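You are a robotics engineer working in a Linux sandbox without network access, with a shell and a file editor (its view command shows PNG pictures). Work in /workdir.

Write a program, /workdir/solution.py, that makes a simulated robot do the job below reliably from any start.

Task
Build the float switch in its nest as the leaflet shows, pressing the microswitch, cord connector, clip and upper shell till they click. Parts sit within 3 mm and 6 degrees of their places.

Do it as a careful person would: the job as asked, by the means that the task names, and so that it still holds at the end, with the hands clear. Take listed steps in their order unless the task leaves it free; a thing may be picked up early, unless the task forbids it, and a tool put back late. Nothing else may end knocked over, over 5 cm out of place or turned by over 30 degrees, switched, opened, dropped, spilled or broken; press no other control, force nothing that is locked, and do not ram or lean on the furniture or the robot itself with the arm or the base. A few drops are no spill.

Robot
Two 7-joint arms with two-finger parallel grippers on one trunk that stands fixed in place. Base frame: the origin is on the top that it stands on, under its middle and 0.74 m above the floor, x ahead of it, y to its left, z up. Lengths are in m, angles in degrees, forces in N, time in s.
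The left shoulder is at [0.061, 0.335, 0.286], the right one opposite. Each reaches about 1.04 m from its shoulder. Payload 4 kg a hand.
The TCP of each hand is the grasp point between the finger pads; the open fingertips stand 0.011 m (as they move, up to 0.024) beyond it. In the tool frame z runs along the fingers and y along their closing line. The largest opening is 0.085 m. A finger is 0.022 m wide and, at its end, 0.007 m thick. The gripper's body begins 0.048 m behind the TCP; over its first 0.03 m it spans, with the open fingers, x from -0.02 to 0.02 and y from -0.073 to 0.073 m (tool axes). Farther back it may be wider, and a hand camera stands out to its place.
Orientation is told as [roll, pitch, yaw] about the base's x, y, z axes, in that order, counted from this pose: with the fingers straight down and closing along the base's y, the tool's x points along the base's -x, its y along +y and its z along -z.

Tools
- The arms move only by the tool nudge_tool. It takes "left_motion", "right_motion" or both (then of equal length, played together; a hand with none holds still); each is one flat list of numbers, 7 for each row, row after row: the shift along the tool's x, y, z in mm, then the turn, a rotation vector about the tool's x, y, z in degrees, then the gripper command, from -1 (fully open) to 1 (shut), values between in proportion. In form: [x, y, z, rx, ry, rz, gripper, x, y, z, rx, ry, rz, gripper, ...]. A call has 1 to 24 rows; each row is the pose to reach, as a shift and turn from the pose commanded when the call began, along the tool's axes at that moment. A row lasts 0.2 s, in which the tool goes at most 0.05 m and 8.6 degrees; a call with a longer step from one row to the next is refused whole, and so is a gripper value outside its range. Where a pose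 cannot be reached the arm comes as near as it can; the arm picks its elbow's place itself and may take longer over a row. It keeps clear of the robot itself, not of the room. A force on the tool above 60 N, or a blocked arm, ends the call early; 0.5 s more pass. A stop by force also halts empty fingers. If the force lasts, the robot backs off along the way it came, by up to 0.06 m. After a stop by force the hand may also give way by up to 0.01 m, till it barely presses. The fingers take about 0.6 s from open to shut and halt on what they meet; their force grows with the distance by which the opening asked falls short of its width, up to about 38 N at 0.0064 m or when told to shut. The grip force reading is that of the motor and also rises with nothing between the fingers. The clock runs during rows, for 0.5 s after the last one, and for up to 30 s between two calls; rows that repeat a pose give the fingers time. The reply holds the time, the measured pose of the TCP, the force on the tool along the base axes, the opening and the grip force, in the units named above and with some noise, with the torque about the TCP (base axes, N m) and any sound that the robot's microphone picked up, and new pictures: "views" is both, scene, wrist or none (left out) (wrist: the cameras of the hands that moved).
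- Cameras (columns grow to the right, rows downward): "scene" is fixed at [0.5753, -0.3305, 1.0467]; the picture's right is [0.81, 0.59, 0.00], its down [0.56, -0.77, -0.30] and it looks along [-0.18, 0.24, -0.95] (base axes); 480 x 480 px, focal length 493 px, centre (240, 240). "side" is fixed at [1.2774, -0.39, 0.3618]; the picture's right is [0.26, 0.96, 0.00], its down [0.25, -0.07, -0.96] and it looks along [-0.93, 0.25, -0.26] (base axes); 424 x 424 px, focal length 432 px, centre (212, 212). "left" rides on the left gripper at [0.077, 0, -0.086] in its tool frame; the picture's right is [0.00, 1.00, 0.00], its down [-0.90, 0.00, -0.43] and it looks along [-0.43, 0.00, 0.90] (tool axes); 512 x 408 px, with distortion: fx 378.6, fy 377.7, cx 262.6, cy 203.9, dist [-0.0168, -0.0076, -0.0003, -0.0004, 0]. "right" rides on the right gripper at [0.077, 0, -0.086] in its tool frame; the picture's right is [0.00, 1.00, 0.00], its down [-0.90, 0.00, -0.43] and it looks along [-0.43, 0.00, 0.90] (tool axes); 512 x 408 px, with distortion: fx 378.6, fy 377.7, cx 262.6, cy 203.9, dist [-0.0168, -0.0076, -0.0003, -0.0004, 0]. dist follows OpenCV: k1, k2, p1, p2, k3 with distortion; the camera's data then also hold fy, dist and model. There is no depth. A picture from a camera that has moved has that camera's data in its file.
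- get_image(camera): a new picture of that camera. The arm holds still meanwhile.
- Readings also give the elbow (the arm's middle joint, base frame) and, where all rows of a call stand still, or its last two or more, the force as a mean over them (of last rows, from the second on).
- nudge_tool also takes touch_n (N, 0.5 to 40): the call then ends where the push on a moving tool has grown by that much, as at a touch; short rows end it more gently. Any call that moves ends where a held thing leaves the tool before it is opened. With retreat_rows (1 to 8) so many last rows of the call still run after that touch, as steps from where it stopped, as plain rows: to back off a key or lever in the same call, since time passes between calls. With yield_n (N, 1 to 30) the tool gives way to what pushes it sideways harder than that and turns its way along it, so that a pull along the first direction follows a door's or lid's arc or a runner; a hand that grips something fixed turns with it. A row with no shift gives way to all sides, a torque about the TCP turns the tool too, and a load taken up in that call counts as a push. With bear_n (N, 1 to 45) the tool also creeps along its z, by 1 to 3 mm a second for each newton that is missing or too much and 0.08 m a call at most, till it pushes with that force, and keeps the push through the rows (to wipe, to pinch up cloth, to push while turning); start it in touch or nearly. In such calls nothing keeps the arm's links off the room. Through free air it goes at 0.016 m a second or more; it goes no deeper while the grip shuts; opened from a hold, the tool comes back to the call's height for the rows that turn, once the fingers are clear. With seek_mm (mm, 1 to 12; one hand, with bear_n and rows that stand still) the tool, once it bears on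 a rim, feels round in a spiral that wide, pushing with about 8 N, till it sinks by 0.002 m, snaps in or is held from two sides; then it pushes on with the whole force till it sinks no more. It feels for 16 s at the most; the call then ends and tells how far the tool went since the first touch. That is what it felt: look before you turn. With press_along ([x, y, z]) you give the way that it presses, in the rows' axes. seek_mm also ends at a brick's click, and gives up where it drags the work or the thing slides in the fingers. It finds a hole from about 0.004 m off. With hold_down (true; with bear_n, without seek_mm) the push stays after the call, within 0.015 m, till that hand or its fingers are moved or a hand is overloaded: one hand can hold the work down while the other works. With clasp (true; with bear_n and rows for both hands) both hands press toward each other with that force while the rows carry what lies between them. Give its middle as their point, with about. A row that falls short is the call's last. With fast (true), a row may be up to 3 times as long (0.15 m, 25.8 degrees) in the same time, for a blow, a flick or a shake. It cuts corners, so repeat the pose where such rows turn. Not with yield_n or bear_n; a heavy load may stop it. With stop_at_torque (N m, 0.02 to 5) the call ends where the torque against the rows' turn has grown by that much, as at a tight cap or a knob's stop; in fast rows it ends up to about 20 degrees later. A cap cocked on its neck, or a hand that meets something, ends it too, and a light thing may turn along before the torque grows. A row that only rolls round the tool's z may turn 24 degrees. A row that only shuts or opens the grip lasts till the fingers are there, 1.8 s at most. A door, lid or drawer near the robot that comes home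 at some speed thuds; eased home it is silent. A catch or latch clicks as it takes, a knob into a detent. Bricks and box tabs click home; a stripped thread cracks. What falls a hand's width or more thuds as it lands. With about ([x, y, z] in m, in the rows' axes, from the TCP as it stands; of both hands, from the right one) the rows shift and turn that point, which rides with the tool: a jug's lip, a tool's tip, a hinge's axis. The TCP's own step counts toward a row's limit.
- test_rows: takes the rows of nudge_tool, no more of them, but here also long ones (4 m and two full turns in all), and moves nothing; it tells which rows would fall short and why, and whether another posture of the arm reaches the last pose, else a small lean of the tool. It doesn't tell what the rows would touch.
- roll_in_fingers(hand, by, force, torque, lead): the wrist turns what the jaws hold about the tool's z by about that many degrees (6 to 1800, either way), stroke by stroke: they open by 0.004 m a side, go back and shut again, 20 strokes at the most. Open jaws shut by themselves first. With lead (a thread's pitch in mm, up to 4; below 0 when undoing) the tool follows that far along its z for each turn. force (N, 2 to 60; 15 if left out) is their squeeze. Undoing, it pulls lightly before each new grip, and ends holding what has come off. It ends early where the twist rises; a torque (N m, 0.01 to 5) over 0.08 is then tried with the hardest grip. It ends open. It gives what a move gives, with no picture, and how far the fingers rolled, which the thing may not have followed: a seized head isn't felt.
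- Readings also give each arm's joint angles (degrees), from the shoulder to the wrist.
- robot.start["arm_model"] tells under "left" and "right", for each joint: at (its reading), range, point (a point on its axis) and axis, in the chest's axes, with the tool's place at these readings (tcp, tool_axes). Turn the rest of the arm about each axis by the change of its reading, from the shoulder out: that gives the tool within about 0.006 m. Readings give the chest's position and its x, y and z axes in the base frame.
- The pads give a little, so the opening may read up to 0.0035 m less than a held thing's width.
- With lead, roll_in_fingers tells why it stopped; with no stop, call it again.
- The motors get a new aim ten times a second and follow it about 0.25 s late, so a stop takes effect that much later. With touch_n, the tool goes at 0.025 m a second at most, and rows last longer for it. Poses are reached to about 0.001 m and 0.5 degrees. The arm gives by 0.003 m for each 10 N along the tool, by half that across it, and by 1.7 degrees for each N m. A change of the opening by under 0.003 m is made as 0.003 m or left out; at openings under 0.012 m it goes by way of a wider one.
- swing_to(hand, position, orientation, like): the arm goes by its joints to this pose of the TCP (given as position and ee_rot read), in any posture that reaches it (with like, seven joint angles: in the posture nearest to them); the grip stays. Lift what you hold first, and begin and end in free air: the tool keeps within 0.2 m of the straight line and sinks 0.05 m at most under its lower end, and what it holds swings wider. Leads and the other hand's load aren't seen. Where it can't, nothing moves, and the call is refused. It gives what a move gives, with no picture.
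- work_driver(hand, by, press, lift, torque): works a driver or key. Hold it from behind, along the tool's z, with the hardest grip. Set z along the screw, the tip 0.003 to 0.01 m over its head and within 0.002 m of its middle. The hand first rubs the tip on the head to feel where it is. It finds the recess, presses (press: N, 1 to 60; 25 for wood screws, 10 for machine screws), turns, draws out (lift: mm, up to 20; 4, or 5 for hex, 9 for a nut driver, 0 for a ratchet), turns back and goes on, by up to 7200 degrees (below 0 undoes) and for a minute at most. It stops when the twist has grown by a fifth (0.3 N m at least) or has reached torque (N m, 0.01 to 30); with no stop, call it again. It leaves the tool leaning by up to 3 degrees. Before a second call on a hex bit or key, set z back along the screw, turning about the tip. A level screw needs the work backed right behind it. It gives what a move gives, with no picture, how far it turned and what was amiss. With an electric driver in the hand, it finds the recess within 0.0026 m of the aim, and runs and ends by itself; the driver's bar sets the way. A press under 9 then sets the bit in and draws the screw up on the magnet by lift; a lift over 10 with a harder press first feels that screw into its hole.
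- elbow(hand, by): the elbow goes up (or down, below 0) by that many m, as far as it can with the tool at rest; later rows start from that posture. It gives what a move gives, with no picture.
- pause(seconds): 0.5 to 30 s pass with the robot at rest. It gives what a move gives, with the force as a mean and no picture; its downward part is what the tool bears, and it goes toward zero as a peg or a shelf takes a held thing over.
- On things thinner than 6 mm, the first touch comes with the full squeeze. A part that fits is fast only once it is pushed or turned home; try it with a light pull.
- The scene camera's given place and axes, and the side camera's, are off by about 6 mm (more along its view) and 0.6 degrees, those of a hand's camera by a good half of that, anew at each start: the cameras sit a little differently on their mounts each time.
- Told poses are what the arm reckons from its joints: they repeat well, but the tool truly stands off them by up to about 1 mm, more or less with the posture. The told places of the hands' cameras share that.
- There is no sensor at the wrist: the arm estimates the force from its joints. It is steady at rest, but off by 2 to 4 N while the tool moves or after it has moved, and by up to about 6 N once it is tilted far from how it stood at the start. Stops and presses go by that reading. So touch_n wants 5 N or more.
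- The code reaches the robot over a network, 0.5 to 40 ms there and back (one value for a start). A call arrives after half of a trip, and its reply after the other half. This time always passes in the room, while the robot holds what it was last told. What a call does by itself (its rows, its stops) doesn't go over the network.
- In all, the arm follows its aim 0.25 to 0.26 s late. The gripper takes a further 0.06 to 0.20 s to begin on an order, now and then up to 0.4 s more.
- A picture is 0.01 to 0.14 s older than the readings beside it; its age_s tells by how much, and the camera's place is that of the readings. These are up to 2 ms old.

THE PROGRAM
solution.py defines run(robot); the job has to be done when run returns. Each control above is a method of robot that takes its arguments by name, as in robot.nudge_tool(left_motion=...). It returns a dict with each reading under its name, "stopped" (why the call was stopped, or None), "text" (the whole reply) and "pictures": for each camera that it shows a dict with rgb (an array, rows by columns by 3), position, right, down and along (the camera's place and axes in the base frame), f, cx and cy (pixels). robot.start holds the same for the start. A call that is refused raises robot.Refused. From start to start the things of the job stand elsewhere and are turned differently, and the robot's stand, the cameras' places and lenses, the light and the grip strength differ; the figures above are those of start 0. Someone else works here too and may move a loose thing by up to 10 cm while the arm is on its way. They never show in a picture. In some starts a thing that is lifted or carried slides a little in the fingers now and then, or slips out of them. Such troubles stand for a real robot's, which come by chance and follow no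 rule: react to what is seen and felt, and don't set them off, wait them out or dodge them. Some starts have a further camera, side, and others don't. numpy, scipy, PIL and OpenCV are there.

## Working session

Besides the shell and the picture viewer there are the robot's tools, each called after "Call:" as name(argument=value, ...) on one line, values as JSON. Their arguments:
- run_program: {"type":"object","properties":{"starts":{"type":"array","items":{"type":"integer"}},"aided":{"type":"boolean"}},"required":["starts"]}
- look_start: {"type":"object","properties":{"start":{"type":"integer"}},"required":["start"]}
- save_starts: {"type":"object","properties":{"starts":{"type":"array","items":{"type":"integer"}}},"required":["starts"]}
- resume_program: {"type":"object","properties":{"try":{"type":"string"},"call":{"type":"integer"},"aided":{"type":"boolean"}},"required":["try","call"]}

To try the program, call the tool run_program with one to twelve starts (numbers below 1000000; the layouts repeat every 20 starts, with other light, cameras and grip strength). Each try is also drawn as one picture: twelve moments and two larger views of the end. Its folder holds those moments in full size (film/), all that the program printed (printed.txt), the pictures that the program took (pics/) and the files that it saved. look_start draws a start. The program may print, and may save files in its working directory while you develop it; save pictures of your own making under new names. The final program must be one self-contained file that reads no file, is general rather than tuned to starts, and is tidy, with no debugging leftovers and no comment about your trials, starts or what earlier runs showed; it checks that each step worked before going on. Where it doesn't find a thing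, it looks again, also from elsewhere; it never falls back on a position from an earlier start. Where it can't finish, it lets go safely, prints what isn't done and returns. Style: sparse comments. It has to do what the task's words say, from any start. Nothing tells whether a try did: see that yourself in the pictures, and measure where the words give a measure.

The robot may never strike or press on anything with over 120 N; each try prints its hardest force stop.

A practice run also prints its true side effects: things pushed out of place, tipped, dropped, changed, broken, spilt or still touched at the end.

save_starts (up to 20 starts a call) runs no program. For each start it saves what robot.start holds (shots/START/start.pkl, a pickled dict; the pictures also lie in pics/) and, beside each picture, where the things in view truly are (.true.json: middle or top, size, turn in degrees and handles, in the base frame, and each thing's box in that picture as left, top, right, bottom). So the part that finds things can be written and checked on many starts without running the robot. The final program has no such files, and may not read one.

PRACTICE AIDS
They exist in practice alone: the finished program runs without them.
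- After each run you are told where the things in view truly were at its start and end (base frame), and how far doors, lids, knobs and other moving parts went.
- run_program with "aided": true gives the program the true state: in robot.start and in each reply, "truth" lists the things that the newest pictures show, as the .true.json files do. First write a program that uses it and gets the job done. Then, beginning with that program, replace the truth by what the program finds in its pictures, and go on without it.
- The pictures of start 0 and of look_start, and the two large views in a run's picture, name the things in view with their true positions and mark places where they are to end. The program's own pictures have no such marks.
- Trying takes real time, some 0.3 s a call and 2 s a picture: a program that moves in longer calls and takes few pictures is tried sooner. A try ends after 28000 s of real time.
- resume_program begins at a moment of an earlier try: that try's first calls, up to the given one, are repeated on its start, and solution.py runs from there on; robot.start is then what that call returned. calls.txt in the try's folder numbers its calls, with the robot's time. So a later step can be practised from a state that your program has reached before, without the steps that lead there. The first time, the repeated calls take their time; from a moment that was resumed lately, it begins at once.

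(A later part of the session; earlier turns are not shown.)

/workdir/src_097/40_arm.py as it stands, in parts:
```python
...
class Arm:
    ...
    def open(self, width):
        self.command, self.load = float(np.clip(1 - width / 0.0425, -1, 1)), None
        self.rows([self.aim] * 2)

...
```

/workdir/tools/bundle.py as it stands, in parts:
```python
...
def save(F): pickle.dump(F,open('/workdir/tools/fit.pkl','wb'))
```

View /workdir/runs/098_start204/film.png

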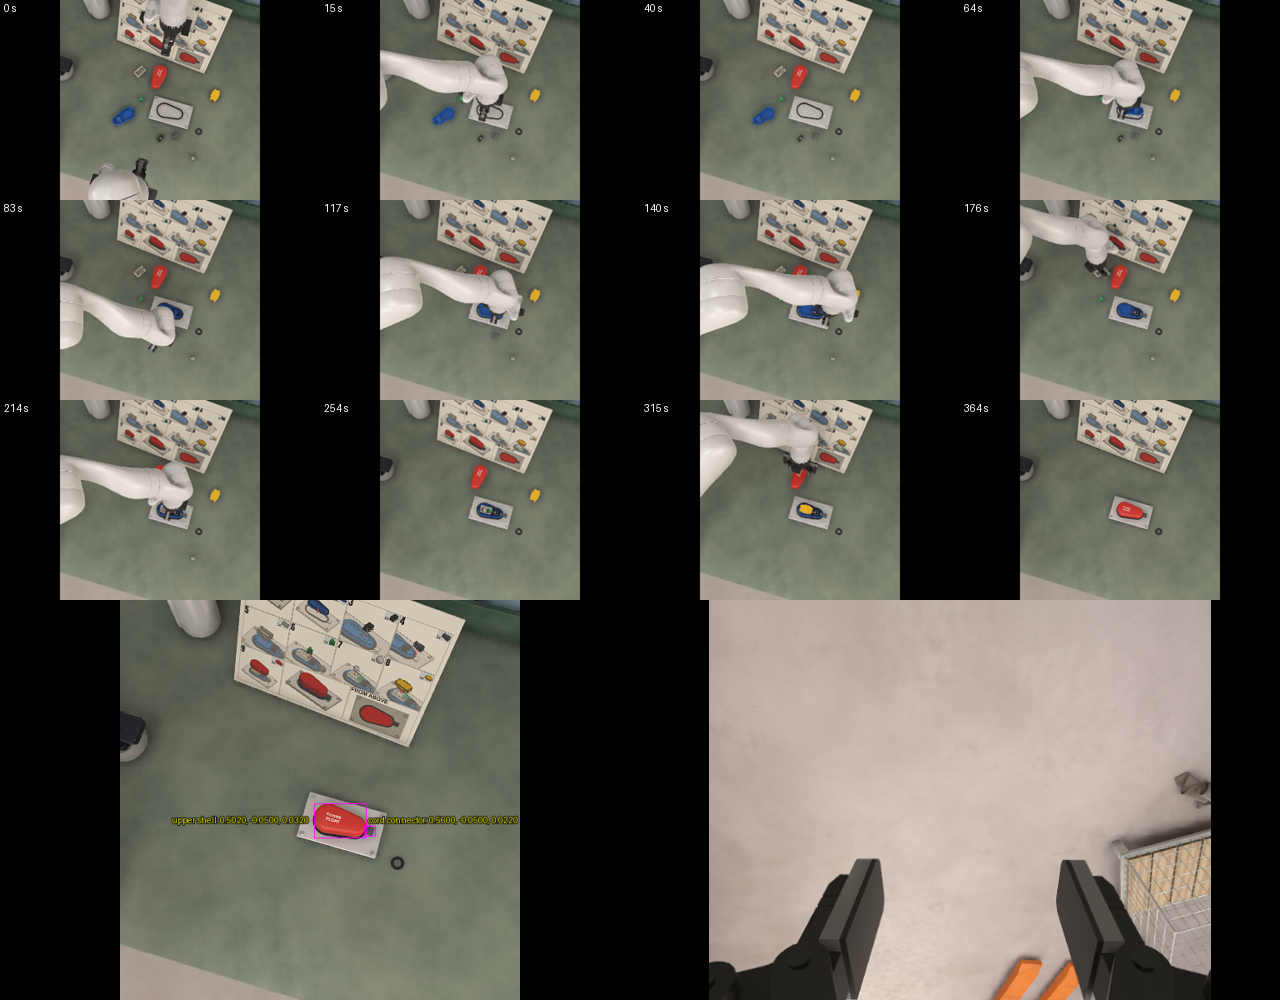

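```bash
cd /workdir && ls view | head -80; ls start0/pics; ls runs/098_start204/pics | head -20
```

```text
a.png
a108.png
b.png
c.png
d.png
final_057.py
follow_036_start33.pkl
follow_036_start40.pkl
follow_036_start45.pkl
follow_036_start46.pkl
follow_036_start48.pkl
follow_036_start49.pkl
follow_036_start50.pkl
follow_036_start51.pkl
follow_036_start52.pkl
follow_036_start53.pkl
follow_036_start54.pkl
follow_036_start55.pkl
follow_037_start57.pkl
follow_037_start58.pkl
follow_037_start59.pkl
follow_037_start60.pkl
follow_037_start61.pkl
follow_037_start62.pkl
follow_037_start63.pkl
follow_037_start64.pkl
follow_037_start65.pkl
follow_037_start66.pkl
follow_037_start67.pkl
follow_037_start68.pkl
follow_038_start62.pkl
follow_038_start67.pkl
follow_038_start69.pkl
follow_038_start70.pkl
follow_038_start71.pkl
follow_038_start72.pkl
follow_038_start73.pkl
follow_038_start74.pkl
follow_038_start75.pkl
follow_038_start77.pkl
follow_038_start78.pkl
follow_038_start79.pkl
follow_039_start86.pkl
follow_040_start85.pkl
follow_040_start97.pkl
fres_036_start33.pkl
fres_036_start40.pkl
fres_036_start45.pkl
fres_036_start46.pkl
fres_036_start48.pkl
fres_036_start49.pkl
fres_036_start50.pkl
fres_036_start51.pkl
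fres_036_start52.pkl
fres_036_start53.pkl
fres_036_start54.pkl
fres_036_start55.pkl
fres_037_start57.pkl
fres_037_start58.pkl
fres_037_start59.pkl
fres_037_start60.pkl
fres_037_start61.pkl
fres_037_start62.pkl
fres_037_start63.pkl
fres_037_start64.pkl
fres_037_start65.pkl
fres_037_start66.pkl
fres_037_start67.pkl
fres_037_start68.pkl
m117.png
mast.png
panel6.png
panel7.png
panel8.png
route108.pkl
s67.png
set_ball_cage.pkl
set_cageball.pkl
set_clip.pkl
set_cord_connector.pkl
000_left.json
000_left.png
000_right.json
000_right.png
000_scene.json
000_scene.png
000_side.json
000_side.png
000_left.json
000_left.png
000_right.json
000_right.png
000_scene.json
000_scene.png
000_side.json
000_side.png
006_scene.json
006_scene.png
010_right.json
010_right.png
012_right.json
012_right.png
014_right.json
014_right.png
017_right.json
017_right.png
018_right.json
018_right.png
```

```bash
cd /workdir && ls view | grep -v pkl; python3 -c "
from PIL import Image
im=Image.open('runs/098_start204/pics/006_scene.png'); print(im.size)
im.crop((120,0,440,180)).resize((1440,810),Image.LANCZOS).save('view/leaf_check.png')"
```

```text
a.png
a108.png
b.png
c.png
d.png
final_057.py
m117.png
mast.png
panel6.png
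panel7.png
panel8.png
s67.png
strk.png
strk_all.txt
(480, 480)
```

View /workdir/view/leaf_check.png

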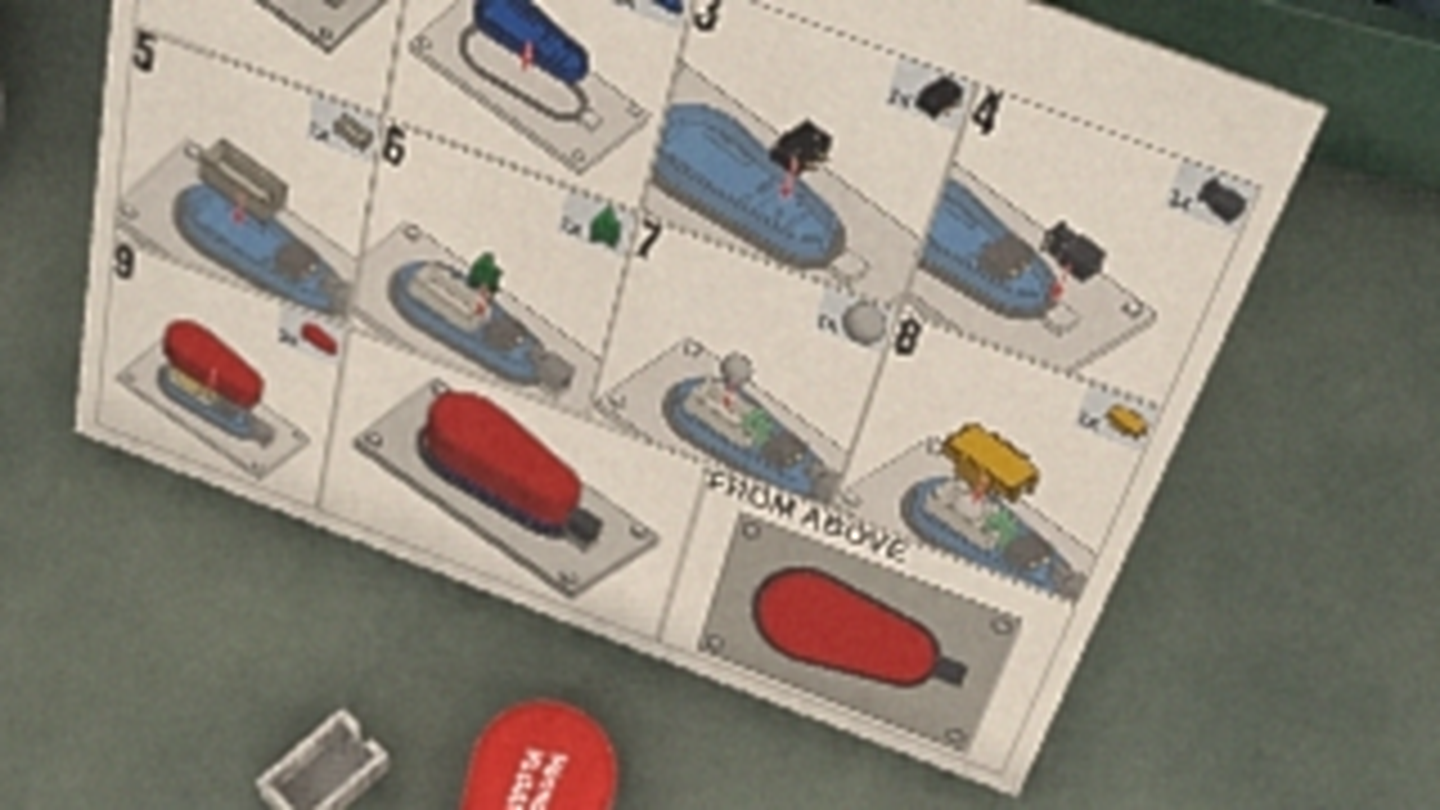

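Call:
run_program(starts=[208,209,210,211,212,213,214,215,216,217,218,219])

```text
start 208: the program ran to its end; ended at 386 s after 246 calls; force stops 0; side effects: none; picture: runs/099_start208/film.png
truly, at the start (base frame, m): lower shell middle [0.147, -0.121, 0.009], turned -99.0 degrees; ball cage middle [0.419, 0.028, 0.008], turned 77.0 degrees; striker middle [0.272, -0.134, 0.01], turned 108.0 degrees; steel ball middle [0.472, -0.055, 0.01], turned -112.0 degrees; microswitch middle [0.081, -0.164, 0.005], turned -112.0 degrees; cord connector middle [0.31, 0.033, 0.008], turned 69.0 degrees; cage clip middle [0.508, 0.067, 0.008], turned 62.0 degrees; upper shell middle [0.406, -0.206, 0.014], turned -16.0 degrees; leaflet middle [0.42, 0.278, 0.133], turned 11.0 degrees
truly, at the end (base frame, m): lower shell middle [0.302, -0.05, 0.017], turned 0.0 degrees; ball cage middle [0.284, -0.05, 0.02], turned 0.0 degrees; striker middle [0.304, -0.05, 0.025], turned 0.0 degrees; steel ball middle [0.282, -0.05, 0.024], turned -112.0 degrees; microswitch middle [0.324, -0.05, 0.023], turned 0.0 degrees; cord connector middle [0.36, -0.05, 0.022], turned 0.0 degrees; cage clip middle [0.284, -0.05, 0.032], turned 0.0 degrees; upper shell middle [0.302, -0.05, 0.032], turned 0.0 degrees
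The float switch is built.
END sim time 385.5 calls 245 real 475

start 209: the program ran to its end; ended at 472 s after 288 calls; force stops 0; side effects: none; picture: runs/099_start209/film.png
truly, at the start (base frame, m): lower shell middle [0.504, -0.241, 0.009], turned 126.0 degrees; ball cage middle [0.555, 0.078, 0.008], turned -6.0 degrees; striker middle [0.375, -0.085, 0.01], turned -69.0 degrees; steel ball middle [0.677, 0.06, 0.01], turned 129.0 degrees; microswitch middle [0.31, -0.132, 0.005], turned 109.0 degrees; cord connector middle [0.44, 0.091, 0.008], turned -137.0 degrees; cage clip middle [0.348, 0.07, 0.008], turned -179.0 degrees; upper shell middle [0.745, -0.131, 0.014], turned -144.0 degrees; leaflet middle [0.419, 0.281, 0.133], turned -3.0 degrees
truly, at the end (base frame, m): lower shell middle [0.502, -0.05, 0.017], turned 0.0 degrees; ball cage middle [0.484, -0.05, 0.02], turned 0.0 degrees; striker middle [0.504, -0.05, 0.025], turned 1.0 degrees; steel ball middle [0.481, -0.05, 0.024], turned 109.0 degrees; microswitch middle [0.524, -0.05, 0.023], turned 0.0 degrees; cord connector middle [0.56, -0.05, 0.022], turned -1.0 degrees; cage clip middle [0.484, -0.05, 0.032], turned -180.0 degrees; upper shell middle [0.502, -0.05, 0.032], turned 0.0 degrees
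Trouble: the upper shell slipped out of the fingers
The float switch is built.
END sim time 471.8 calls 288 real 554

start 210: the program ran to its end; ended at 389 s after 248 calls; force stops 0; side effects: none; picture: runs/099_start210/film.png
truly, at the start (base frame, m): lower shell middle [0.419, -0.272, 0.009], turned 52.0 degrees; ball cage middle [0.341, -0.119, 0.008], turned -131.0 degrees; striker middle [0.573, -0.243, 0.01], turned -49.0 degrees; steel ball middle [0.362, -0.034, 0.01], turned 143.0 degrees; microswitch middle [0.347, 0.017, 0.005], turned -108.0 degrees; cord connector middle [0.508, 0.103, 0.008], turned -127.0 degrees; cage clip middle [0.571, 0.132, 0.008], turned -149.0 degrees; upper shell middle [0.646, 0.026, 0.014], turned -164.0 degrees; leaflet middle [0.495, 0.281, 0.133], turned 2.0 degrees
truly, at the end (base frame, m): lower shell middle [0.452, -0.05, 0.017], turned 0.0 degrees; ball cage middle [0.434, -0.05, 0.02], turned -1.0 degrees; striker middle [0.455, -0.05, 0.025], turned 0.0 degrees; steel ball middle [0.431, -0.051, 0.024], turned 142.0 degrees; microswitch middle [0.474, -0.05, 0.023], turned 0.0 degrees; cord connector middle [0.51, -0.051, 0.022], turned 0.0 degrees; cage clip middle [0.434, -0.05, 0.032], turned 179.0 degrees; upper shell middle [0.452, -0.05, 0.032], turned -1.0 degrees
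The float switch is built.
END sim time 389.2 calls 248 real 474

start 211: the program ran to its end; ended at 399 s after 259 calls; force stops 0; side effects: none; picture: runs/099_start211/film.png
truly, at the start (base frame, m): lower shell middle [0.148, -0.037, 0.009], turned 17.0 degrees; ball cage middle [0.41, -0.188, 0.008], turned -98.0 degrees; striker middle [0.365, 0.165, 0.01], turned -84.0 degrees; steel ball middle [0.426, 0.037, 0.01], turned -87.0 degrees; microswitch middle [0.488, 0.064, 0.005], turned -58.0 degrees; cord connector middle [0.64, -0.213, 0.008], turned 23.0 degrees; cage clip middle [0.298, -0.176, 0.008], turned 52.0 degrees; upper shell middle [0.638, -0.002, 0.014], turned 47.0 degrees; leaflet middle [0.393, 0.312, 0.133], turned -6.0 degrees
truly, at the end (base frame, m): lower shell middle [0.402, -0.05, 0.017], turned 0.0 degrees; ball cage middle [0.385, -0.05, 0.02], turned 0.0 degrees; striker middle [0.404, -0.051, 0.025], turned -1.0 degrees; steel ball middle [0.381, -0.05, 0.024], turned -87.0 degrees; microswitch middle [0.424, -0.05, 0.023], turned 0.0 degrees; cord connector middle [0.46, -0.05, 0.022], turned 0.0 degrees; cage clip middle [0.385, -0.05, 0.032], turned 0.0 degrees; upper shell middle [0.402, -0.05, 0.032], turned 1.0 degrees
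The float switch is built.
END sim time 398.6 calls 259 real 494

start 212: the program ran to its end; ended at 394 s after 241 calls; force stops 0; side effects: none; picture: runs/099_start212/film.png
truly, at the start (base frame, m): lower shell middle [0.138, -0.203, 0.009], turned -117.0 degrees; ball cage middle [0.449, -0.228, 0.008], turned -19.0 degrees; striker middle [0.379, 0.117, 0.01], turned -3.0 degrees; steel ball middle [0.262, -0.474, 0.01], turned 11.0 degrees; microswitch middle [0.317, 0.034, 0.005], turned 127.0 degrees; cord connector middle [0.345, -0.281, 0.008], turned 117.0 degrees; cage clip middle [0.213, 0.026, 0.008], turned 60.0 degrees; upper shell middle [0.416, -0.097, 0.014], turned 70.0 degrees; leaflet middle [0.653, -0.168, 0.133], turned -72.0 degrees
truly, at the end (base frame, m): lower shell middle [0.3, -0.152, 0.017], turned -90.0 degrees; ball cage middle [0.3, -0.134, 0.02], turned -90.0 degrees; steel ball middle [0.3, -0.131, 0.024], turned 81.0 degrees; microswitch middle [0.3, -0.174, 0.023], turned -90.0 degrees; cord connector middle [0.3, -0.21, 0.022], turned -91.0 degrees; cage clip middle [0.3, -0.134, 0.032], turned 90.0 degrees; upper shell middle [0.3, -0.152, 0.032], turned -90.0 degrees
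The float switch is built.
END sim time 393.6 calls 241 real 477

start 213: the program ran to its end; ended at 370 s after 243 calls; force stops 0; side effects: none; picture: runs/099_start213/film.png
truly, at the start (base frame, m): lower shell middle [0.205, -0.054, 0.009], turned 39.0 degrees; ball cage middle [0.423, -0.169, 0.008], turned 173.0 degrees; striker middle [0.498, 0.039, 0.01], turned 77.0 degrees; steel ball middle [0.535, -0.177, 0.01], turned 5.0 degrees; microswitch middle [0.43, 0.089, 0.005], turned 129.0 degrees; cord connector middle [0.308, -0.059, 0.008], turned 164.0 degrees; cage clip middle [0.623, 0.032, 0.008], turned -50.0 degrees; upper shell middle [0.322, -0.212, 0.014], turned 157.0 degrees; leaflet middle [0.468, 0.313, 0.133], turned 8.0 degrees
truly, at the end (base frame, m): lower shell middle [0.452, -0.05, 0.017], turned 0.0 degrees; ball cage middle [0.435, -0.05, 0.02], turned 0.0 degrees; striker middle [0.455, -0.051, 0.025], turned -1.0 degrees; steel ball middle [0.431, -0.05, 0.024], turned 5.0 degrees; microswitch middle [0.474, -0.05, 0.023], turned 0.0 degrees; cord connector middle [0.51, -0.051, 0.022], turned -1.0 degrees; cage clip middle [0.435, -0.05, 0.032], turned 0.0 degrees; upper shell middle [0.452, -0.05, 0.032], turned -1.0 degrees
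The float switch is built.
END sim time 369.7 calls 243 real 448

start 214: the program ran to its end; ended at 475 s after 298 calls; force stops 0; side effects: none; picture: runs/099_start214/film.png
truly, at the start (base frame, m): lower shell middle [0.333, -0.12, 0.009], turned 136.0 degrees; ball cage middle [0.175, -0.073, 0.008], turned -61.0 degrees; striker middle [0.651, 0.001, 0.01], turned 92.0 degrees; steel ball middle [0.726, -0.235, 0.01], turned -139.0 degrees; microswitch middle [0.539, -0.152, 0.005], turned -144.0 degrees; cord connector middle [0.526, -0.218, 0.008], turned 38.0 degrees; cage clip middle [0.375, 0.062, 0.008], turned 57.0 degrees; upper shell middle [0.754, -0.021, 0.014], turned 97.0 degrees; leaflet middle [0.472, 0.294, 0.133], turned -6.0 degrees
truly, at the end (base frame, m): lower shell middle [0.502, -0.05, 0.017], turned 0.0 degrees; ball cage middle [0.484, -0.051, 0.02], turned 0.0 degrees; striker middle [0.505, -0.05, 0.025], turned 0.0 degrees; steel ball middle [0.48, -0.051, 0.024], turned -149.0 degrees; microswitch middle [0.524, -0.05, 0.023], turned 0.0 degrees; cord connector middle [0.56, -0.05, 0.022], turned 0.0 degrees; cage clip middle [0.484, -0.051, 0.032], turned 0.0 degrees; upper shell middle [0.502, -0.05, 0.032], turned 0.0 degrees
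Trouble: the steel ball slipped out of the fingers
Trouble: the upper shell is not as it was seen
The float switch is built.
END sim time 475.2 calls 298 real 540

start 215: the program ran to its end; ended at 664 s after 365 calls; force stops 0; side effects: none; picture: runs/099_start215/film.png
truly, at the start (base frame, m): lower shell middle [0.294, -0.111, 0.009], turned 132.0 degrees; ball cage middle [0.295, -0.382, 0.008], turned -80.0 degrees; striker middle [0.412, -0.199, 0.01], turned 49.0 degrees; steel ball middle [0.392, -0.329, 0.01], turned 20.0 degrees; microswitch middle [0.125, -0.1, 0.005], turned -22.0 degrees; cord connector middle [0.424, -0.392, 0.008], turned -27.0 degrees; cage clip middle [0.18, -0.315, 0.008], turned 138.0 degrees; upper shell middle [0.512, -0.293, 0.014], turned 62.0 degrees; leaflet middle [0.497, 0.011, 0.133], turned -39.0 degrees
truly, at the end (base frame, m): lower shell middle [0.213, -0.213, 0.017], turned -45.0 degrees; ball cage middle [0.201, -0.201, 0.02], turned -45.0 degrees; striker middle [0.216, -0.216, 0.025], turned -44.0 degrees; steel ball middle [0.198, -0.199, 0.024], turned -70.0 degrees; microswitch middle [0.229, -0.229, 0.023], turned -45.0 degrees; cord connector middle [0.255, -0.254, 0.022], turned -44.0 degrees; cage clip middle [0.201, -0.201, 0.032], turned 135.0 degrees; upper shell middle [0.213, -0.213, 0.032], turned -44.0 degrees
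Trouble: the microswitch is not as it was seen
The float switch is built.
END sim time 664.1 calls 365 real 693

start 216: the program ran to its end; ended at 446 s after 288 calls; force stops 0; side effects: none; picture: runs/099_start216/film.png
truly, at the start (base frame, m): lower shell middle [0.122, -0.034, 0.009], turned -33.0 degrees; ball cage middle [0.518, 0.071, 0.008], turned -35.0 degrees; striker middle [0.266, 0.011, 0.01], turned 175.0 degrees; steel ball middle [0.34, 0.066, 0.01], turned -15.0 degrees; microswitch middle [0.205, 0.11, 0.005], turned 5.0 degrees; cord connector middle [0.5, -0.227, 0.008], turned -11.0 degrees; cage clip middle [0.253, -0.083, 0.008], turned 26.0 degrees; upper shell middle [0.641, -0.102, 0.014], turned 105.0 degrees; leaflet middle [0.395, 0.259, 0.133], turned 3.0 degrees
truly, at the end (base frame, m): lower shell middle [0.402, -0.05, 0.017], turned 0.0 degrees; ball cage middle [0.384, -0.05, 0.02], turned 0.0 degrees; striker middle [0.406, -0.05, 0.025], turned 0.0 degrees; steel ball middle [0.382, -0.05, 0.024], turned -15.0 degrees; microswitch middle [0.424, -0.05, 0.023], turned 0.0 degrees; cord connector middle [0.46, -0.05, 0.022], turned 0.0 degrees; cage clip middle [0.384, -0.05, 0.032], turned 0.0 degrees; upper shell middle [0.402, -0.05, 0.032], turned 0.0 degrees
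The float switch is built.
END sim time 446.3 calls 288 real 534

start 217: the program ran to its end; ended at 443 s after 278 calls; force stops 0; side effects: none; picture: runs/099_start217/film.png
truly, at the start (base frame, m): lower shell middle [0.237, -0.215, 0.009], turned -153.0 degrees; ball cage middle [0.228, -0.037, 0.008], turned 174.0 degrees; striker middle [0.246, 0.037, 0.01], turned 39.0 degrees; steel ball middle [0.603, -0.134, 0.01], turned -58.0 degrees; microswitch middle [0.188, 0.02, 0.005], turned 32.0 degrees; cord connector middle [0.335, -0.267, 0.008], turned -166.0 degrees; cage clip middle [0.464, -0.175, 0.008], turned -143.0 degrees; upper shell middle [0.488, 0.031, 0.014], turned -61.0 degrees; leaflet middle [0.425, 0.257, 0.133], turned -8.0 degrees
truly, at the end (base frame, m): lower shell middle [0.402, -0.1, 0.017], turned 0.0 degrees; ball cage middle [0.386, -0.1, 0.02], turned 0.0 degrees; striker middle [0.406, -0.1, 0.025], turned 0.0 degrees; steel ball middle [0.383, -0.1, 0.024], turned -78.0 degrees; microswitch middle [0.425, -0.1, 0.023], turned 0.0 degrees; cord connector middle [0.46, -0.1, 0.022], turned 0.0 degrees; cage clip middle [0.386, -0.1, 0.032], turned 180.0 degrees; upper shell middle [0.402, -0.1, 0.032], turned 0.0 degrees
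The float switch is built.
END sim time 443.1 calls 278 real 558

start 218: the program ran to its end; ended at 404 s after 273 calls; force stops 0; side effects: none; picture: runs/099_start218/film.png
truly, at the start (base frame, m): lower shell middle [0.419, 0.093, 0.009], turned -31.0 degrees; ball cage middle [0.41, -0.291, 0.008], turned 68.0 degrees; striker middle [0.361, 0.008, 0.01], turned -75.0 degrees; steel ball middle [0.172, -0.244, 0.01], turned 33.0 degrees; microswitch middle [0.243, 0.118, 0.005], turned -42.0 degrees; cord connector middle [0.301, 0.019, 0.008], turned 66.0 degrees; cage clip middle [0.201, 0.056, 0.008], turned 124.0 degrees; upper shell middle [0.314, -0.427, 0.014], turned 11.0 degrees; leaflet middle [0.652, -0.092, 0.133], turned -84.0 degrees
truly, at the end (base frame, m): lower shell middle [0.3, -0.152, 0.017], turned -90.0 degrees; ball cage middle [0.3, -0.135, 0.02], turned -90.0 degrees; striker middle [0.3, -0.155, 0.025], turned -90.0 degrees; steel ball middle [0.3, -0.133, 0.024], turned -5.0 degrees; microswitch middle [0.3, -0.174, 0.023], turned -90.0 degrees; cord connector middle [0.299, -0.21, 0.022], turned -90.0 degrees; cage clip middle [0.3, -0.135, 0.032], turned 89.0 degrees; upper shell middle [0.3, -0.152, 0.032], turned -90.0 degrees
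Trouble: the steel ball slipped out of the fingers
The float switch is built.
END sim time 404.5 calls 273 real 512

start 219: the program ran to its end; ended at 371 s after 255 calls; force stops 0; side effects: none; picture: runs/099_start219/film.png
truly, at the start (base frame, m): lower shell middle [0.384, -0.19, 0.009], turned -65.0 degrees; ball cage middle [0.294, -0.211, 0.008], turned -40.0 degrees; striker middle [0.474, -0.254, 0.01], turned -18.0 degrees; steel ball middle [0.57, 0.016, 0.01], turned -27.0 degrees; microswitch middle [0.554, 0.079, 0.005], turned -58.0 degrees; cord connector middle [0.608, -0.203, 0.008], turned 94.0 degrees; cage clip middle [0.23, -0.009, 0.008], turned 26.0 degrees; upper shell middle [0.662, -0.059, 0.014], turned 115.0 degrees; leaflet middle [0.558, 0.25, 0.133], turned 11.0 degrees
truly, at the end (base frame, m): lower shell middle [0.502, -0.1, 0.017], turned 0.0 degrees; ball cage middle [0.484, -0.1, 0.02], turned 0.0 degrees; striker middle [0.505, -0.1, 0.025], turned 0.0 degrees; steel ball middle [0.481, -0.101, 0.024], turned -27.0 degrees; microswitch middle [0.524, -0.1, 0.023], turned 0.0 degrees; cord connector middle [0.56, -0.101, 0.022], turned 0.0 degrees; cage clip middle [0.484, -0.1, 0.032], turned 0.0 degrees; upper shell middle [0.502, -0.1, 0.032], turned 0.0 degrees
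Trouble: the microswitch is not as it was seen
The float switch is built.
END sim time 371.3 calls 255 real 470
```

```bash
cd /workdir && python3 tools/rep.py 099 099 60 2>/dev/null | awk '/^## 099_start215/,/^## 099_start216/' | cut -c1-170; grep -h '^built striker' runs/09[89]_*/notes.txt | cut -c1-70 | awk '{print $3,$4,$5}' | tr '\n' ';'
```

```text
## 099_start215 DONE snaps 4 ['END sim time 664.1 calls 365 real 693']
    microswitch : TROUBLE Trouble('the microswitch is not as it was seen') 98.5 57
    microswitch : grasp (8, 0) False right width 0.028 lie 0.0
    microswitch : set down at (177.1 -59.4 0.0 | 0.0 0.0 -45.1)
    microswitch : astray microswitch score 13.251 share 0.725 [177.5 -60.4   4.4] yaw -44.83 lean 0.127
    cord connector : grasp (0, 0) False right width 0.016 lie 0.0
    cord connector : set down at (346.2 -300.5 0.0 | 0.0 0.0 135.1)
    cord connector : astray cord connector score 8.545 share 0.53 [ 345.8 -300.5    7.8] yaw 134.203 lean 0.002
    ball cage : grasp (-8, 0) False left width 0.027 lie 0.0
    ball cage : set down at (369.6 -252.0 0.0 | 0.0 0.0 -45.0)
    ball cage : astray ball cage score 18.151 share 0.665 [ 370.  -252.9    7.6] yaw -44.987 lean 0.014
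    steel ball : grasp (0, 0) False right width 0.019 lie 0.0
    steel ball : set down at (321.6 -300.0 -0.0 | 0.0 0.0 -45.0)
    steel ball : astray steel ball score 6.085 share 0.539 [ 321.8 -300.     9.3] yaw -1.781 lean 0.003
    upper shell : grasp (0, 0) False right width 0.057 lie 0.0
    upper shell : set down at (225.9 -12.3 0.0 | 0.0 0.0 -45.0)
    upper shell : astray upper shell score 18.932 share 0.883 [225.7 -12.9  15. ] yaw -45.622 lean 0.012
    upper shell : down (0.6 -0.4 2.0 | -0.1 0.3 0.2) [0.  0.6 4.4] proud 2.324
## 099_start216 DONE snaps 4 ['END sim time 446.3 calls 288 real 534']
(0.5 -0.6 0.2;(0.9 0.4 1.1;(0.1 0.2 0.4;(0.3 -0.4 0.3;(0.1 0.0 0.0;(0.4 0.0 -0.2;(0.4 -0.0 0.4;(0.4 -0.2 0.2;(-0.6 0.1 0.1;(0.8 -0.5 -0.0;(-0.2 -0.7 0.7;(0.5 0.3 0.5;(-0.1 0.1 0.2;(-0.4 0.1 0.3;(-0.2 -0.2 0.2;(0.1 -0.4 0.5;(0.4 0.2 0.5;(0.2 -0.5 0.4;(0.4 -0.0 0.3;(0.6 -0.0 1.0;(0.8 -0.2 1.1;(0.4 -0.4 0.4;(0.3 0.0 0.3;(0.4 -0.4 0.3;
```

Call:
run_program(starts=[220,221,222,223,224,225,226,227,228,229,230,231])

```text
start 220: the program ran to its end; ended at 405 s after 262 calls; force stops 0; side effects: none; picture: runs/100_start220/film.png
truly, at the start (base frame, m): lower shell middle [0.15, 0.067, 0.009], turned -81.0 degrees; ball cage middle [0.26, -0.038, 0.008], turned 13.0 degrees; striker middle [0.405, -0.215, 0.01], turned -114.0 degrees; steel ball middle [0.501, -0.2, 0.01], turned -26.0 degrees; microswitch middle [0.28, -0.171, 0.005], turned 154.0 degrees; cord connector middle [0.424, 0.046, 0.008], turned -91.0 degrees; cage clip middle [0.721, -0.03, 0.008], turned 28.0 degrees; upper shell middle [0.514, -0.35, 0.014], turned -64.0 degrees; leaflet middle [0.433, 0.254, 0.133], turned -5.0 degrees
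truly, at the end (base frame, m): lower shell middle [0.452, -0.1, 0.017], turned 0.0 degrees; ball cage middle [0.434, -0.1, 0.02], turned 1.0 degrees; striker middle [0.454, -0.1, 0.025], turned 0.0 degrees; steel ball middle [0.431, -0.1, 0.024], turned -26.0 degrees; microswitch middle [0.474, -0.1, 0.023], turned 0.0 degrees; cord connector middle [0.51, -0.1, 0.022], turned 0.0 degrees; cage clip middle [0.434, -0.1, 0.032], turned 1.0 degrees; upper shell middle [0.452, -0.1, 0.032], turned 0.0 degrees
The float switch is built.
END sim time 405.1 calls 262 real 467

start 221: the program ran to its end; ended at 370 s after 243 calls; force stops 0; side effects: none; picture: runs/100_start221/film.png
truly, at the start (base frame, m): lower shell middle [0.41, 0.081, 0.009], turned 147.0 degrees; ball cage middle [0.294, -0.182, 0.008], turned 87.0 degrees; striker middle [0.281, -0.077, 0.01], turned 38.0 degrees; steel ball middle [0.616, -0.081, 0.01], turned -126.0 degrees; microswitch middle [0.184, -0.176, 0.005], turned 151.0 degrees; cord connector middle [0.528, 0.001, 0.008], turned -111.0 degrees; cage clip middle [0.734, -0.087, 0.008], turned 59.0 degrees; upper shell middle [0.399, -0.247, 0.014], turned 166.0 degrees; leaflet middle [0.417, 0.258, 0.133], turned 3.0 degrees
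truly, at the end (base frame, m): lower shell middle [0.452, -0.1, 0.017], turned 0.0 degrees; ball cage middle [0.434, -0.1, 0.02], turned 0.0 degrees; striker middle [0.454, -0.1, 0.025], turned 1.0 degrees; steel ball middle [0.431, -0.1, 0.024], turned -126.0 degrees; microswitch middle [0.474, -0.1, 0.023], turned 0.0 degrees; cord connector middle [0.51, -0.1, 0.022], turned 0.0 degrees; cage clip middle [0.434, -0.1, 0.032], turned 0.0 degrees; upper shell middle [0.452, -0.1, 0.032], turned 0.0 degrees
The float switch is built.
END sim time 369.8 calls 243 real 436

start 222: the program ran to its end; ended at 450 s after 289 calls; force stops 0; side effects: none; picture: runs/100_start222/film.png
truly, at the start (base frame, m): lower shell middle [0.35, -0.112, 0.009], turned -92.0 degrees; ball cage middle [0.387, 0.141, 0.008], turned -87.0 degrees; striker middle [0.209, 0.006, 0.01], turned -44.0 degrees; steel ball middle [0.564, 0.045, 0.01], turned -83.0 degrees; microswitch middle [0.273, -0.054, 0.005], turned 0.0 degrees; cord connector middle [0.524, 0.041, 0.008], turned -58.0 degrees; cage clip middle [0.723, 0.064, 0.008], turned -30.0 degrees; upper shell middle [0.7, -0.053, 0.014], turned 21.0 degrees; leaflet middle [0.498, 0.31, 0.133], turned -5.0 degrees
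truly, at the end (base frame, m): lower shell middle [0.502, -0.05, 0.017], turned 0.0 degrees; ball cage middle [0.484, -0.05, 0.02], turned 0.0 degrees; striker middle [0.505, -0.049, 0.025], turned 0.0 degrees; steel ball middle [0.481, -0.05, 0.024], turned -82.0 degrees; microswitch middle [0.524, -0.05, 0.023], turned 0.0 degrees; cord connector middle [0.56, -0.05, 0.022], turned 0.0 degrees; cage clip middle [0.484, -0.05, 0.032], turned 0.0 degrees; upper shell middle [0.502, -0.05, 0.032], turned 0.0 degrees
Trouble: the lower shell slipped out of the fingers
Trouble: the microswitch is not as it was seen
The float switch is built.
END sim time 450.4 calls 289 real 508

start 223: the program ran to its end; ended at 356 s after 248 calls; force stops 0; side effects: none; picture: runs/100_start223/film.png
truly, at the start (base frame, m): lower shell middle [0.366, -0.175, 0.009], turned -130.0 degrees; ball cage middle [0.321, -0.013, 0.008], turned -74.0 degrees; striker middle [0.319, 0.104, 0.01], turned -34.0 degrees; steel ball middle [0.739, 0.13, 0.01], turned -36.0 degrees; microswitch middle [0.38, -0.06, 0.005], turned 35.0 degrees; cord connector middle [0.524, -0.183, 0.008], turned 56.0 degrees; cage clip middle [0.537, 0.112, 0.008], turned 80.0 degrees; upper shell middle [0.639, 0.064, 0.014], turned 91.0 degrees; leaflet middle [0.592, 0.299, 0.133], turned -4.0 degrees
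truly, at the end (base frame, m): lower shell middle [0.502, -0.05, 0.017], turned 0.0 degrees; ball cage middle [0.484, -0.05, 0.02], turned 0.0 degrees; striker middle [0.505, -0.051, 0.025], turned 0.0 degrees; steel ball middle [0.481, -0.05, 0.024], turned -77.0 degrees; microswitch middle [0.524, -0.05, 0.023], turned 0.0 degrees; cord connector middle [0.56, -0.05, 0.022], turned 1.0 degrees; cage clip middle [0.484, -0.05, 0.032], turned 0.0 degrees; upper shell middle [0.502, -0.05, 0.032], turned 0.0 degrees
The float switch is built.
END sim time 355.5 calls 248 real 415

start 224: the program ran to its end; ended at 363 s after 242 calls; force stops 0; side effects: none; picture: runs/100_start224/film.png
truly, at the start (base frame, m): lower shell middle [0.324, -0.122, 0.009], turned -131.0 degrees; ball cage middle [0.33, 0.086, 0.008], turned 59.0 degrees; striker middle [0.371, -0.033, 0.01], turned -122.0 degrees; steel ball middle [0.641, -0.205, 0.01], turned -66.0 degrees; microswitch middle [0.496, -0.167, 0.005], turned 162.0 degrees; cord connector middle [0.553, -0.14, 0.008], turned 41.0 degrees; cage clip middle [0.668, 0.072, 0.008], turned 80.0 degrees; upper shell middle [0.414, 0.084, 0.014], turned -93.0 degrees; leaflet middle [0.404, 0.276, 0.133], turned -6.0 degrees
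truly, at the end (base frame, m): lower shell middle [0.502, -0.05, 0.017], turned 0.0 degrees; ball cage middle [0.484, -0.05, 0.02], turned 0.0 degrees; striker middle [0.504, -0.05, 0.025], turned -1.0 degrees; steel ball middle [0.481, -0.05, 0.024], turned -26.0 degrees; microswitch middle [0.524, -0.05, 0.023], turned -1.0 degrees; cord connector middle [0.56, -0.05, 0.022], turned 0.0 degrees; cage clip middle [0.484, -0.05, 0.032], turned 0.0 degrees; upper shell middle [0.502, -0.05, 0.032], turned 0.0 degrees
The float switch is built.
END sim time 362.9 calls 242 real 427

start 225: the program ran to its end; ended at 516 s after 316 calls; force stops 0; side effects: none; picture: runs/100_start225/film.png
truly, at the start (base frame, m): lower shell middle [0.007, -0.187, 0.009], turned 12.0 degrees; ball cage middle [0.406, -0.355, 0.008], turned 54.0 degrees; striker middle [0.128, -0.214, 0.01], turned 89.0 degrees; steel ball middle [0.228, -0.368, 0.01], turned -153.0 degrees; microswitch middle [0.268, -0.091, 0.005], turned -126.0 degrees; cord connector middle [0.501, -0.311, 0.008], turned 19.0 degrees; cage clip middle [0.365, -0.154, 0.008], turned 108.0 degrees; upper shell middle [0.296, -0.534, 0.014], turned 110.0 degrees; leaflet middle [0.544, -0.04, 0.133], turned -53.0 degrees
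truly, at the end (base frame, m): lower shell middle [0.284, -0.284, 0.017], turned -45.0 degrees; ball cage middle [0.272, -0.271, 0.02], turned -45.0 degrees; striker middle [0.287, -0.286, 0.025], turned -46.0 degrees; steel ball middle [0.27, -0.269, 0.024], turned 123.0 degrees; microswitch middle [0.3, -0.3, 0.023], turned -45.0 degrees; cord connector middle [0.325, -0.325, 0.022], turned -45.0 degrees; cage clip middle [0.272, -0.271, 0.032], turned 135.0 degrees; upper shell middle [0.284, -0.284, 0.032], turned -45.0 degrees
The float switch is built.
END sim time 516.4 calls 316 real 554

start 226: the program ran to its end; ended at 439 s after 264 calls; force stops 0; side effects: none; picture: runs/100_start226/film.png
truly, at the start (base frame, m): lower shell middle [0.236, 0.009, 0.009], turned -178.0 degrees; ball cage middle [0.338, -0.026, 0.008], turned -172.0 degrees; striker middle [0.258, -0.158, 0.01], turned -166.0 degrees; steel ball middle [0.606, 0.062, 0.01], turned -115.0 degrees; microswitch middle [0.328, 0.138, 0.005], turned 106.0 degrees; cord connector middle [0.605, -0.143, 0.008], turned -151.0 degrees; cage clip middle [0.399, -0.219, 0.008], turned 163.0 degrees; upper shell middle [0.809, -0.122, 0.014], turned -49.0 degrees; leaflet middle [0.594, 0.275, 0.133], turned 19.0 degrees
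truly, at the end (base frame, m): lower shell middle [0.502, -0.05, 0.017], turned 0.0 degrees; ball cage middle [0.484, -0.049, 0.02], turned 0.0 degrees; striker middle [0.505, -0.05, 0.025], turned 0.0 degrees; steel ball middle [0.482, -0.049, 0.024], turned -114.0 degrees; microswitch middle [0.524, -0.05, 0.023], turned 0.0 degrees; cord connector middle [0.56, -0.05, 0.022], turned -1.0 degrees; cage clip middle [0.484, -0.049, 0.032], turned 180.0 degrees; upper shell middle [0.502, -0.05, 0.032], turned 0.0 degrees
The float switch is built.
END sim time 439.3 calls 264 real 483

start 227: the program ran to its end; ended at 417 s after 272 calls; force stops 0; side effects: none; picture: runs/100_start227/film.png
truly, at the start (base frame, m): lower shell middle [0.163, 0.049, 0.009], turned 22.0 degrees; ball cage middle [0.17, -0.044, 0.008], turned 35.0 degrees; striker middle [0.189, -0.11, 0.01], turned 60.0 degrees; steel ball middle [0.422, 0.036, 0.01], turned 54.0 degrees; microswitch middle [0.099, 0.134, 0.005], turned -166.0 degrees; cord connector middle [0.385, -0.237, 0.008], turned -70.0 degrees; cage clip middle [0.121, -0.172, 0.008], turned 24.0 degrees; upper shell middle [0.435, -0.084, 0.014], turned -114.0 degrees; leaflet middle [0.639, -0.073, 0.133], turned -87.0 degrees
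truly, at the end (base frame, m): lower shell middle [0.3, -0.052, 0.017], turned -90.0 degrees; ball cage middle [0.3, -0.035, 0.02], turned -90.0 degrees; striker middle [0.3, -0.055, 0.025], turned -90.0 degrees; steel ball middle [0.299, -0.031, 0.024], turned 45.0 degrees; microswitch middle [0.3, -0.075, 0.023], turned -90.0 degrees; cord connector middle [0.3, -0.11, 0.022], turned -90.0 degrees; cage clip middle [0.3, -0.035, 0.032], turned 90.0 degrees; upper shell middle [0.3, -0.052, 0.032], turned -90.0 degrees
The float switch is built.
END sim time 417.0 calls 272 real 497

start 228: the program ran to its end; ended at 416 s after 270 calls; force stops 0; side effects: none; picture: runs/100_start228/film.png
truly, at the start (base frame, m): lower shell middle [0.147, -0.121, 0.009], turned -99.0 degrees; ball cage middle [0.419, 0.028, 0.008], turned 77.0 degrees; striker middle [0.272, -0.134, 0.01], turned 108.0 degrees; steel ball middle [0.472, -0.055, 0.01], turned -112.0 degrees; microswitch middle [0.081, -0.164, 0.005], turned -112.0 degrees; cord connector middle [0.31, 0.033, 0.008], turned 69.0 degrees; cage clip middle [0.508, 0.067, 0.008], turned 62.0 degrees; upper shell middle [0.406, -0.206, 0.014], turned -16.0 degrees; leaflet middle [0.42, 0.278, 0.133], turned 11.0 degrees
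truly, at the end (base frame, m): lower shell middle [0.302, -0.05, 0.017], turned 0.0 degrees; ball cage middle [0.284, -0.05, 0.02], turned 0.0 degrees; striker middle [0.306, -0.05, 0.025], turned 1.0 degrees; steel ball middle [0.282, -0.051, 0.024], turned -112.0 degrees; microswitch middle [0.324, -0.05, 0.023], turned 0.0 degrees; cord connector middle [0.36, -0.05, 0.022], turned 0.0 degrees; cage clip middle [0.284, -0.05, 0.032], turned 1.0 degrees; upper shell middle [0.302, -0.05, 0.032], turned 0.0 degrees
The float switch is built.
END sim time 416.3 calls 270 real 485

start 229: the program ran to its end; ended at 408 s after 263 calls; force stops 0; side effects: none; picture: runs/100_start229/film.png
truly, at the start (base frame, m): lower shell middle [0.504, -0.241, 0.009], turned 126.0 degrees; ball cage middle [0.555, 0.078, 0.008], turned -6.0 degrees; striker middle [0.375, -0.085, 0.01], turned -69.0 degrees; steel ball middle [0.677, 0.06, 0.01], turned 129.0 degrees; microswitch middle [0.31, -0.132, 0.005], turned 109.0 degrees; cord connector middle [0.44, 0.091, 0.008], turned -137.0 degrees; cage clip middle [0.348, 0.07, 0.008], turned -179.0 degrees; upper shell middle [0.745, -0.131, 0.014], turned -144.0 degrees; leaflet middle [0.419, 0.281, 0.133], turned -3.0 degrees
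truly, at the end (base frame, m): lower shell middle [0.502, -0.05, 0.017], turned 0.0 degrees; ball cage middle [0.484, -0.05, 0.02], turned 0.0 degrees; striker middle [0.505, -0.05, 0.025], turned 0.0 degrees; steel ball middle [0.481, -0.05, 0.024], turned 109.0 degrees; microswitch middle [0.524, -0.05, 0.023], turned 0.0 degrees; cord connector middle [0.56, -0.05, 0.022], turned 0.0 degrees; cage clip middle [0.484, -0.05, 0.032], turned 180.0 degrees; upper shell middle [0.502, -0.05, 0.032], turned 0.0 degrees
The float switch is built.
END sim time 408.0 calls 263 real 461

start 230: the program ran to its end; ended at 392 s after 257 calls; force stops 0; side effects: none; picture: runs/100_start230/film.png
truly, at the start (base frame, m): lower shell middle [0.419, -0.272, 0.009], turned 52.0 degrees; ball cage middle [0.341, -0.119, 0.008], turned -131.0 degrees; striker middle [0.573, -0.243, 0.01], turned -49.0 degrees; steel ball middle [0.362, -0.034, 0.01], turned 143.0 degrees; microswitch middle [0.347, 0.017, 0.005], turned -108.0 degrees; cord connector middle [0.508, 0.103, 0.008], turned -127.0 degrees; cage clip middle [0.571, 0.132, 0.008], turned -149.0 degrees; upper shell middle [0.646, 0.026, 0.014], turned -164.0 degrees; leaflet middle [0.495, 0.281, 0.133], turned 2.0 degrees
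truly, at the end (base frame, m): lower shell middle [0.452, -0.05, 0.017], turned 0.0 degrees; ball cage middle [0.434, -0.05, 0.02], turned 0.0 degrees; striker middle [0.454, -0.05, 0.025], turned -1.0 degrees; steel ball middle [0.432, -0.051, 0.024], turned 123.0 degrees; microswitch middle [0.474, -0.05, 0.023], turned 1.0 degrees; cord connector middle [0.51, -0.05, 0.022], turned 0.0 degrees; cage clip middle [0.434, -0.05, 0.032], turned 180.0 degrees; upper shell middle [0.452, -0.05, 0.032], turned -1.0 degrees
The float switch is built.
END sim time 391.8 calls 257 real 446

start 231: the program ran to its end; ended at 522 s after 312 calls; force stops 0; side effects: none; picture: runs/100_start231/film.png
truly, at the start (base frame, m): lower shell middle [0.148, -0.037, 0.009], turned 17.0 degrees; ball cage middle [0.41, -0.188, 0.008], turned -98.0 degrees; striker middle [0.365, 0.165, 0.01], turned -84.0 degrees; steel ball middle [0.426, 0.037, 0.01], turned -87.0 degrees; microswitch middle [0.488, 0.064, 0.005], turned -58.0 degrees; cord connector middle [0.64, -0.213, 0.008], turned 23.0 degrees; cage clip middle [0.298, -0.176, 0.008], turned 52.0 degrees; upper shell middle [0.638, -0.002, 0.014], turned 47.0 degrees; leaflet middle [0.393, 0.312, 0.133], turned -6.0 degrees
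truly, at the end (base frame, m): lower shell middle [0.402, -0.05, 0.017], turned 0.0 degrees; ball cage middle [0.384, -0.05, 0.02], turned 0.0 degrees; striker middle [0.404, -0.05, 0.025], turned 0.0 degrees; steel ball middle [0.381, -0.05, 0.024], turned -86.0 degrees; microswitch middle [0.424, -0.05, 0.023], turned 0.0 degrees; cord connector middle [0.46, -0.05, 0.022], turned 0.0 degrees; cage clip middle [0.384, -0.05, 0.032], turned -1.0 degrees; upper shell middle [0.402, -0.05, 0.032], turned 0.0 degrees
Trouble: the lower shell slipped out of the fingers
Trouble: the lower shell slipped out of the fingers
The float switch is built.
END sim time 521.6 calls 312 real 566
```

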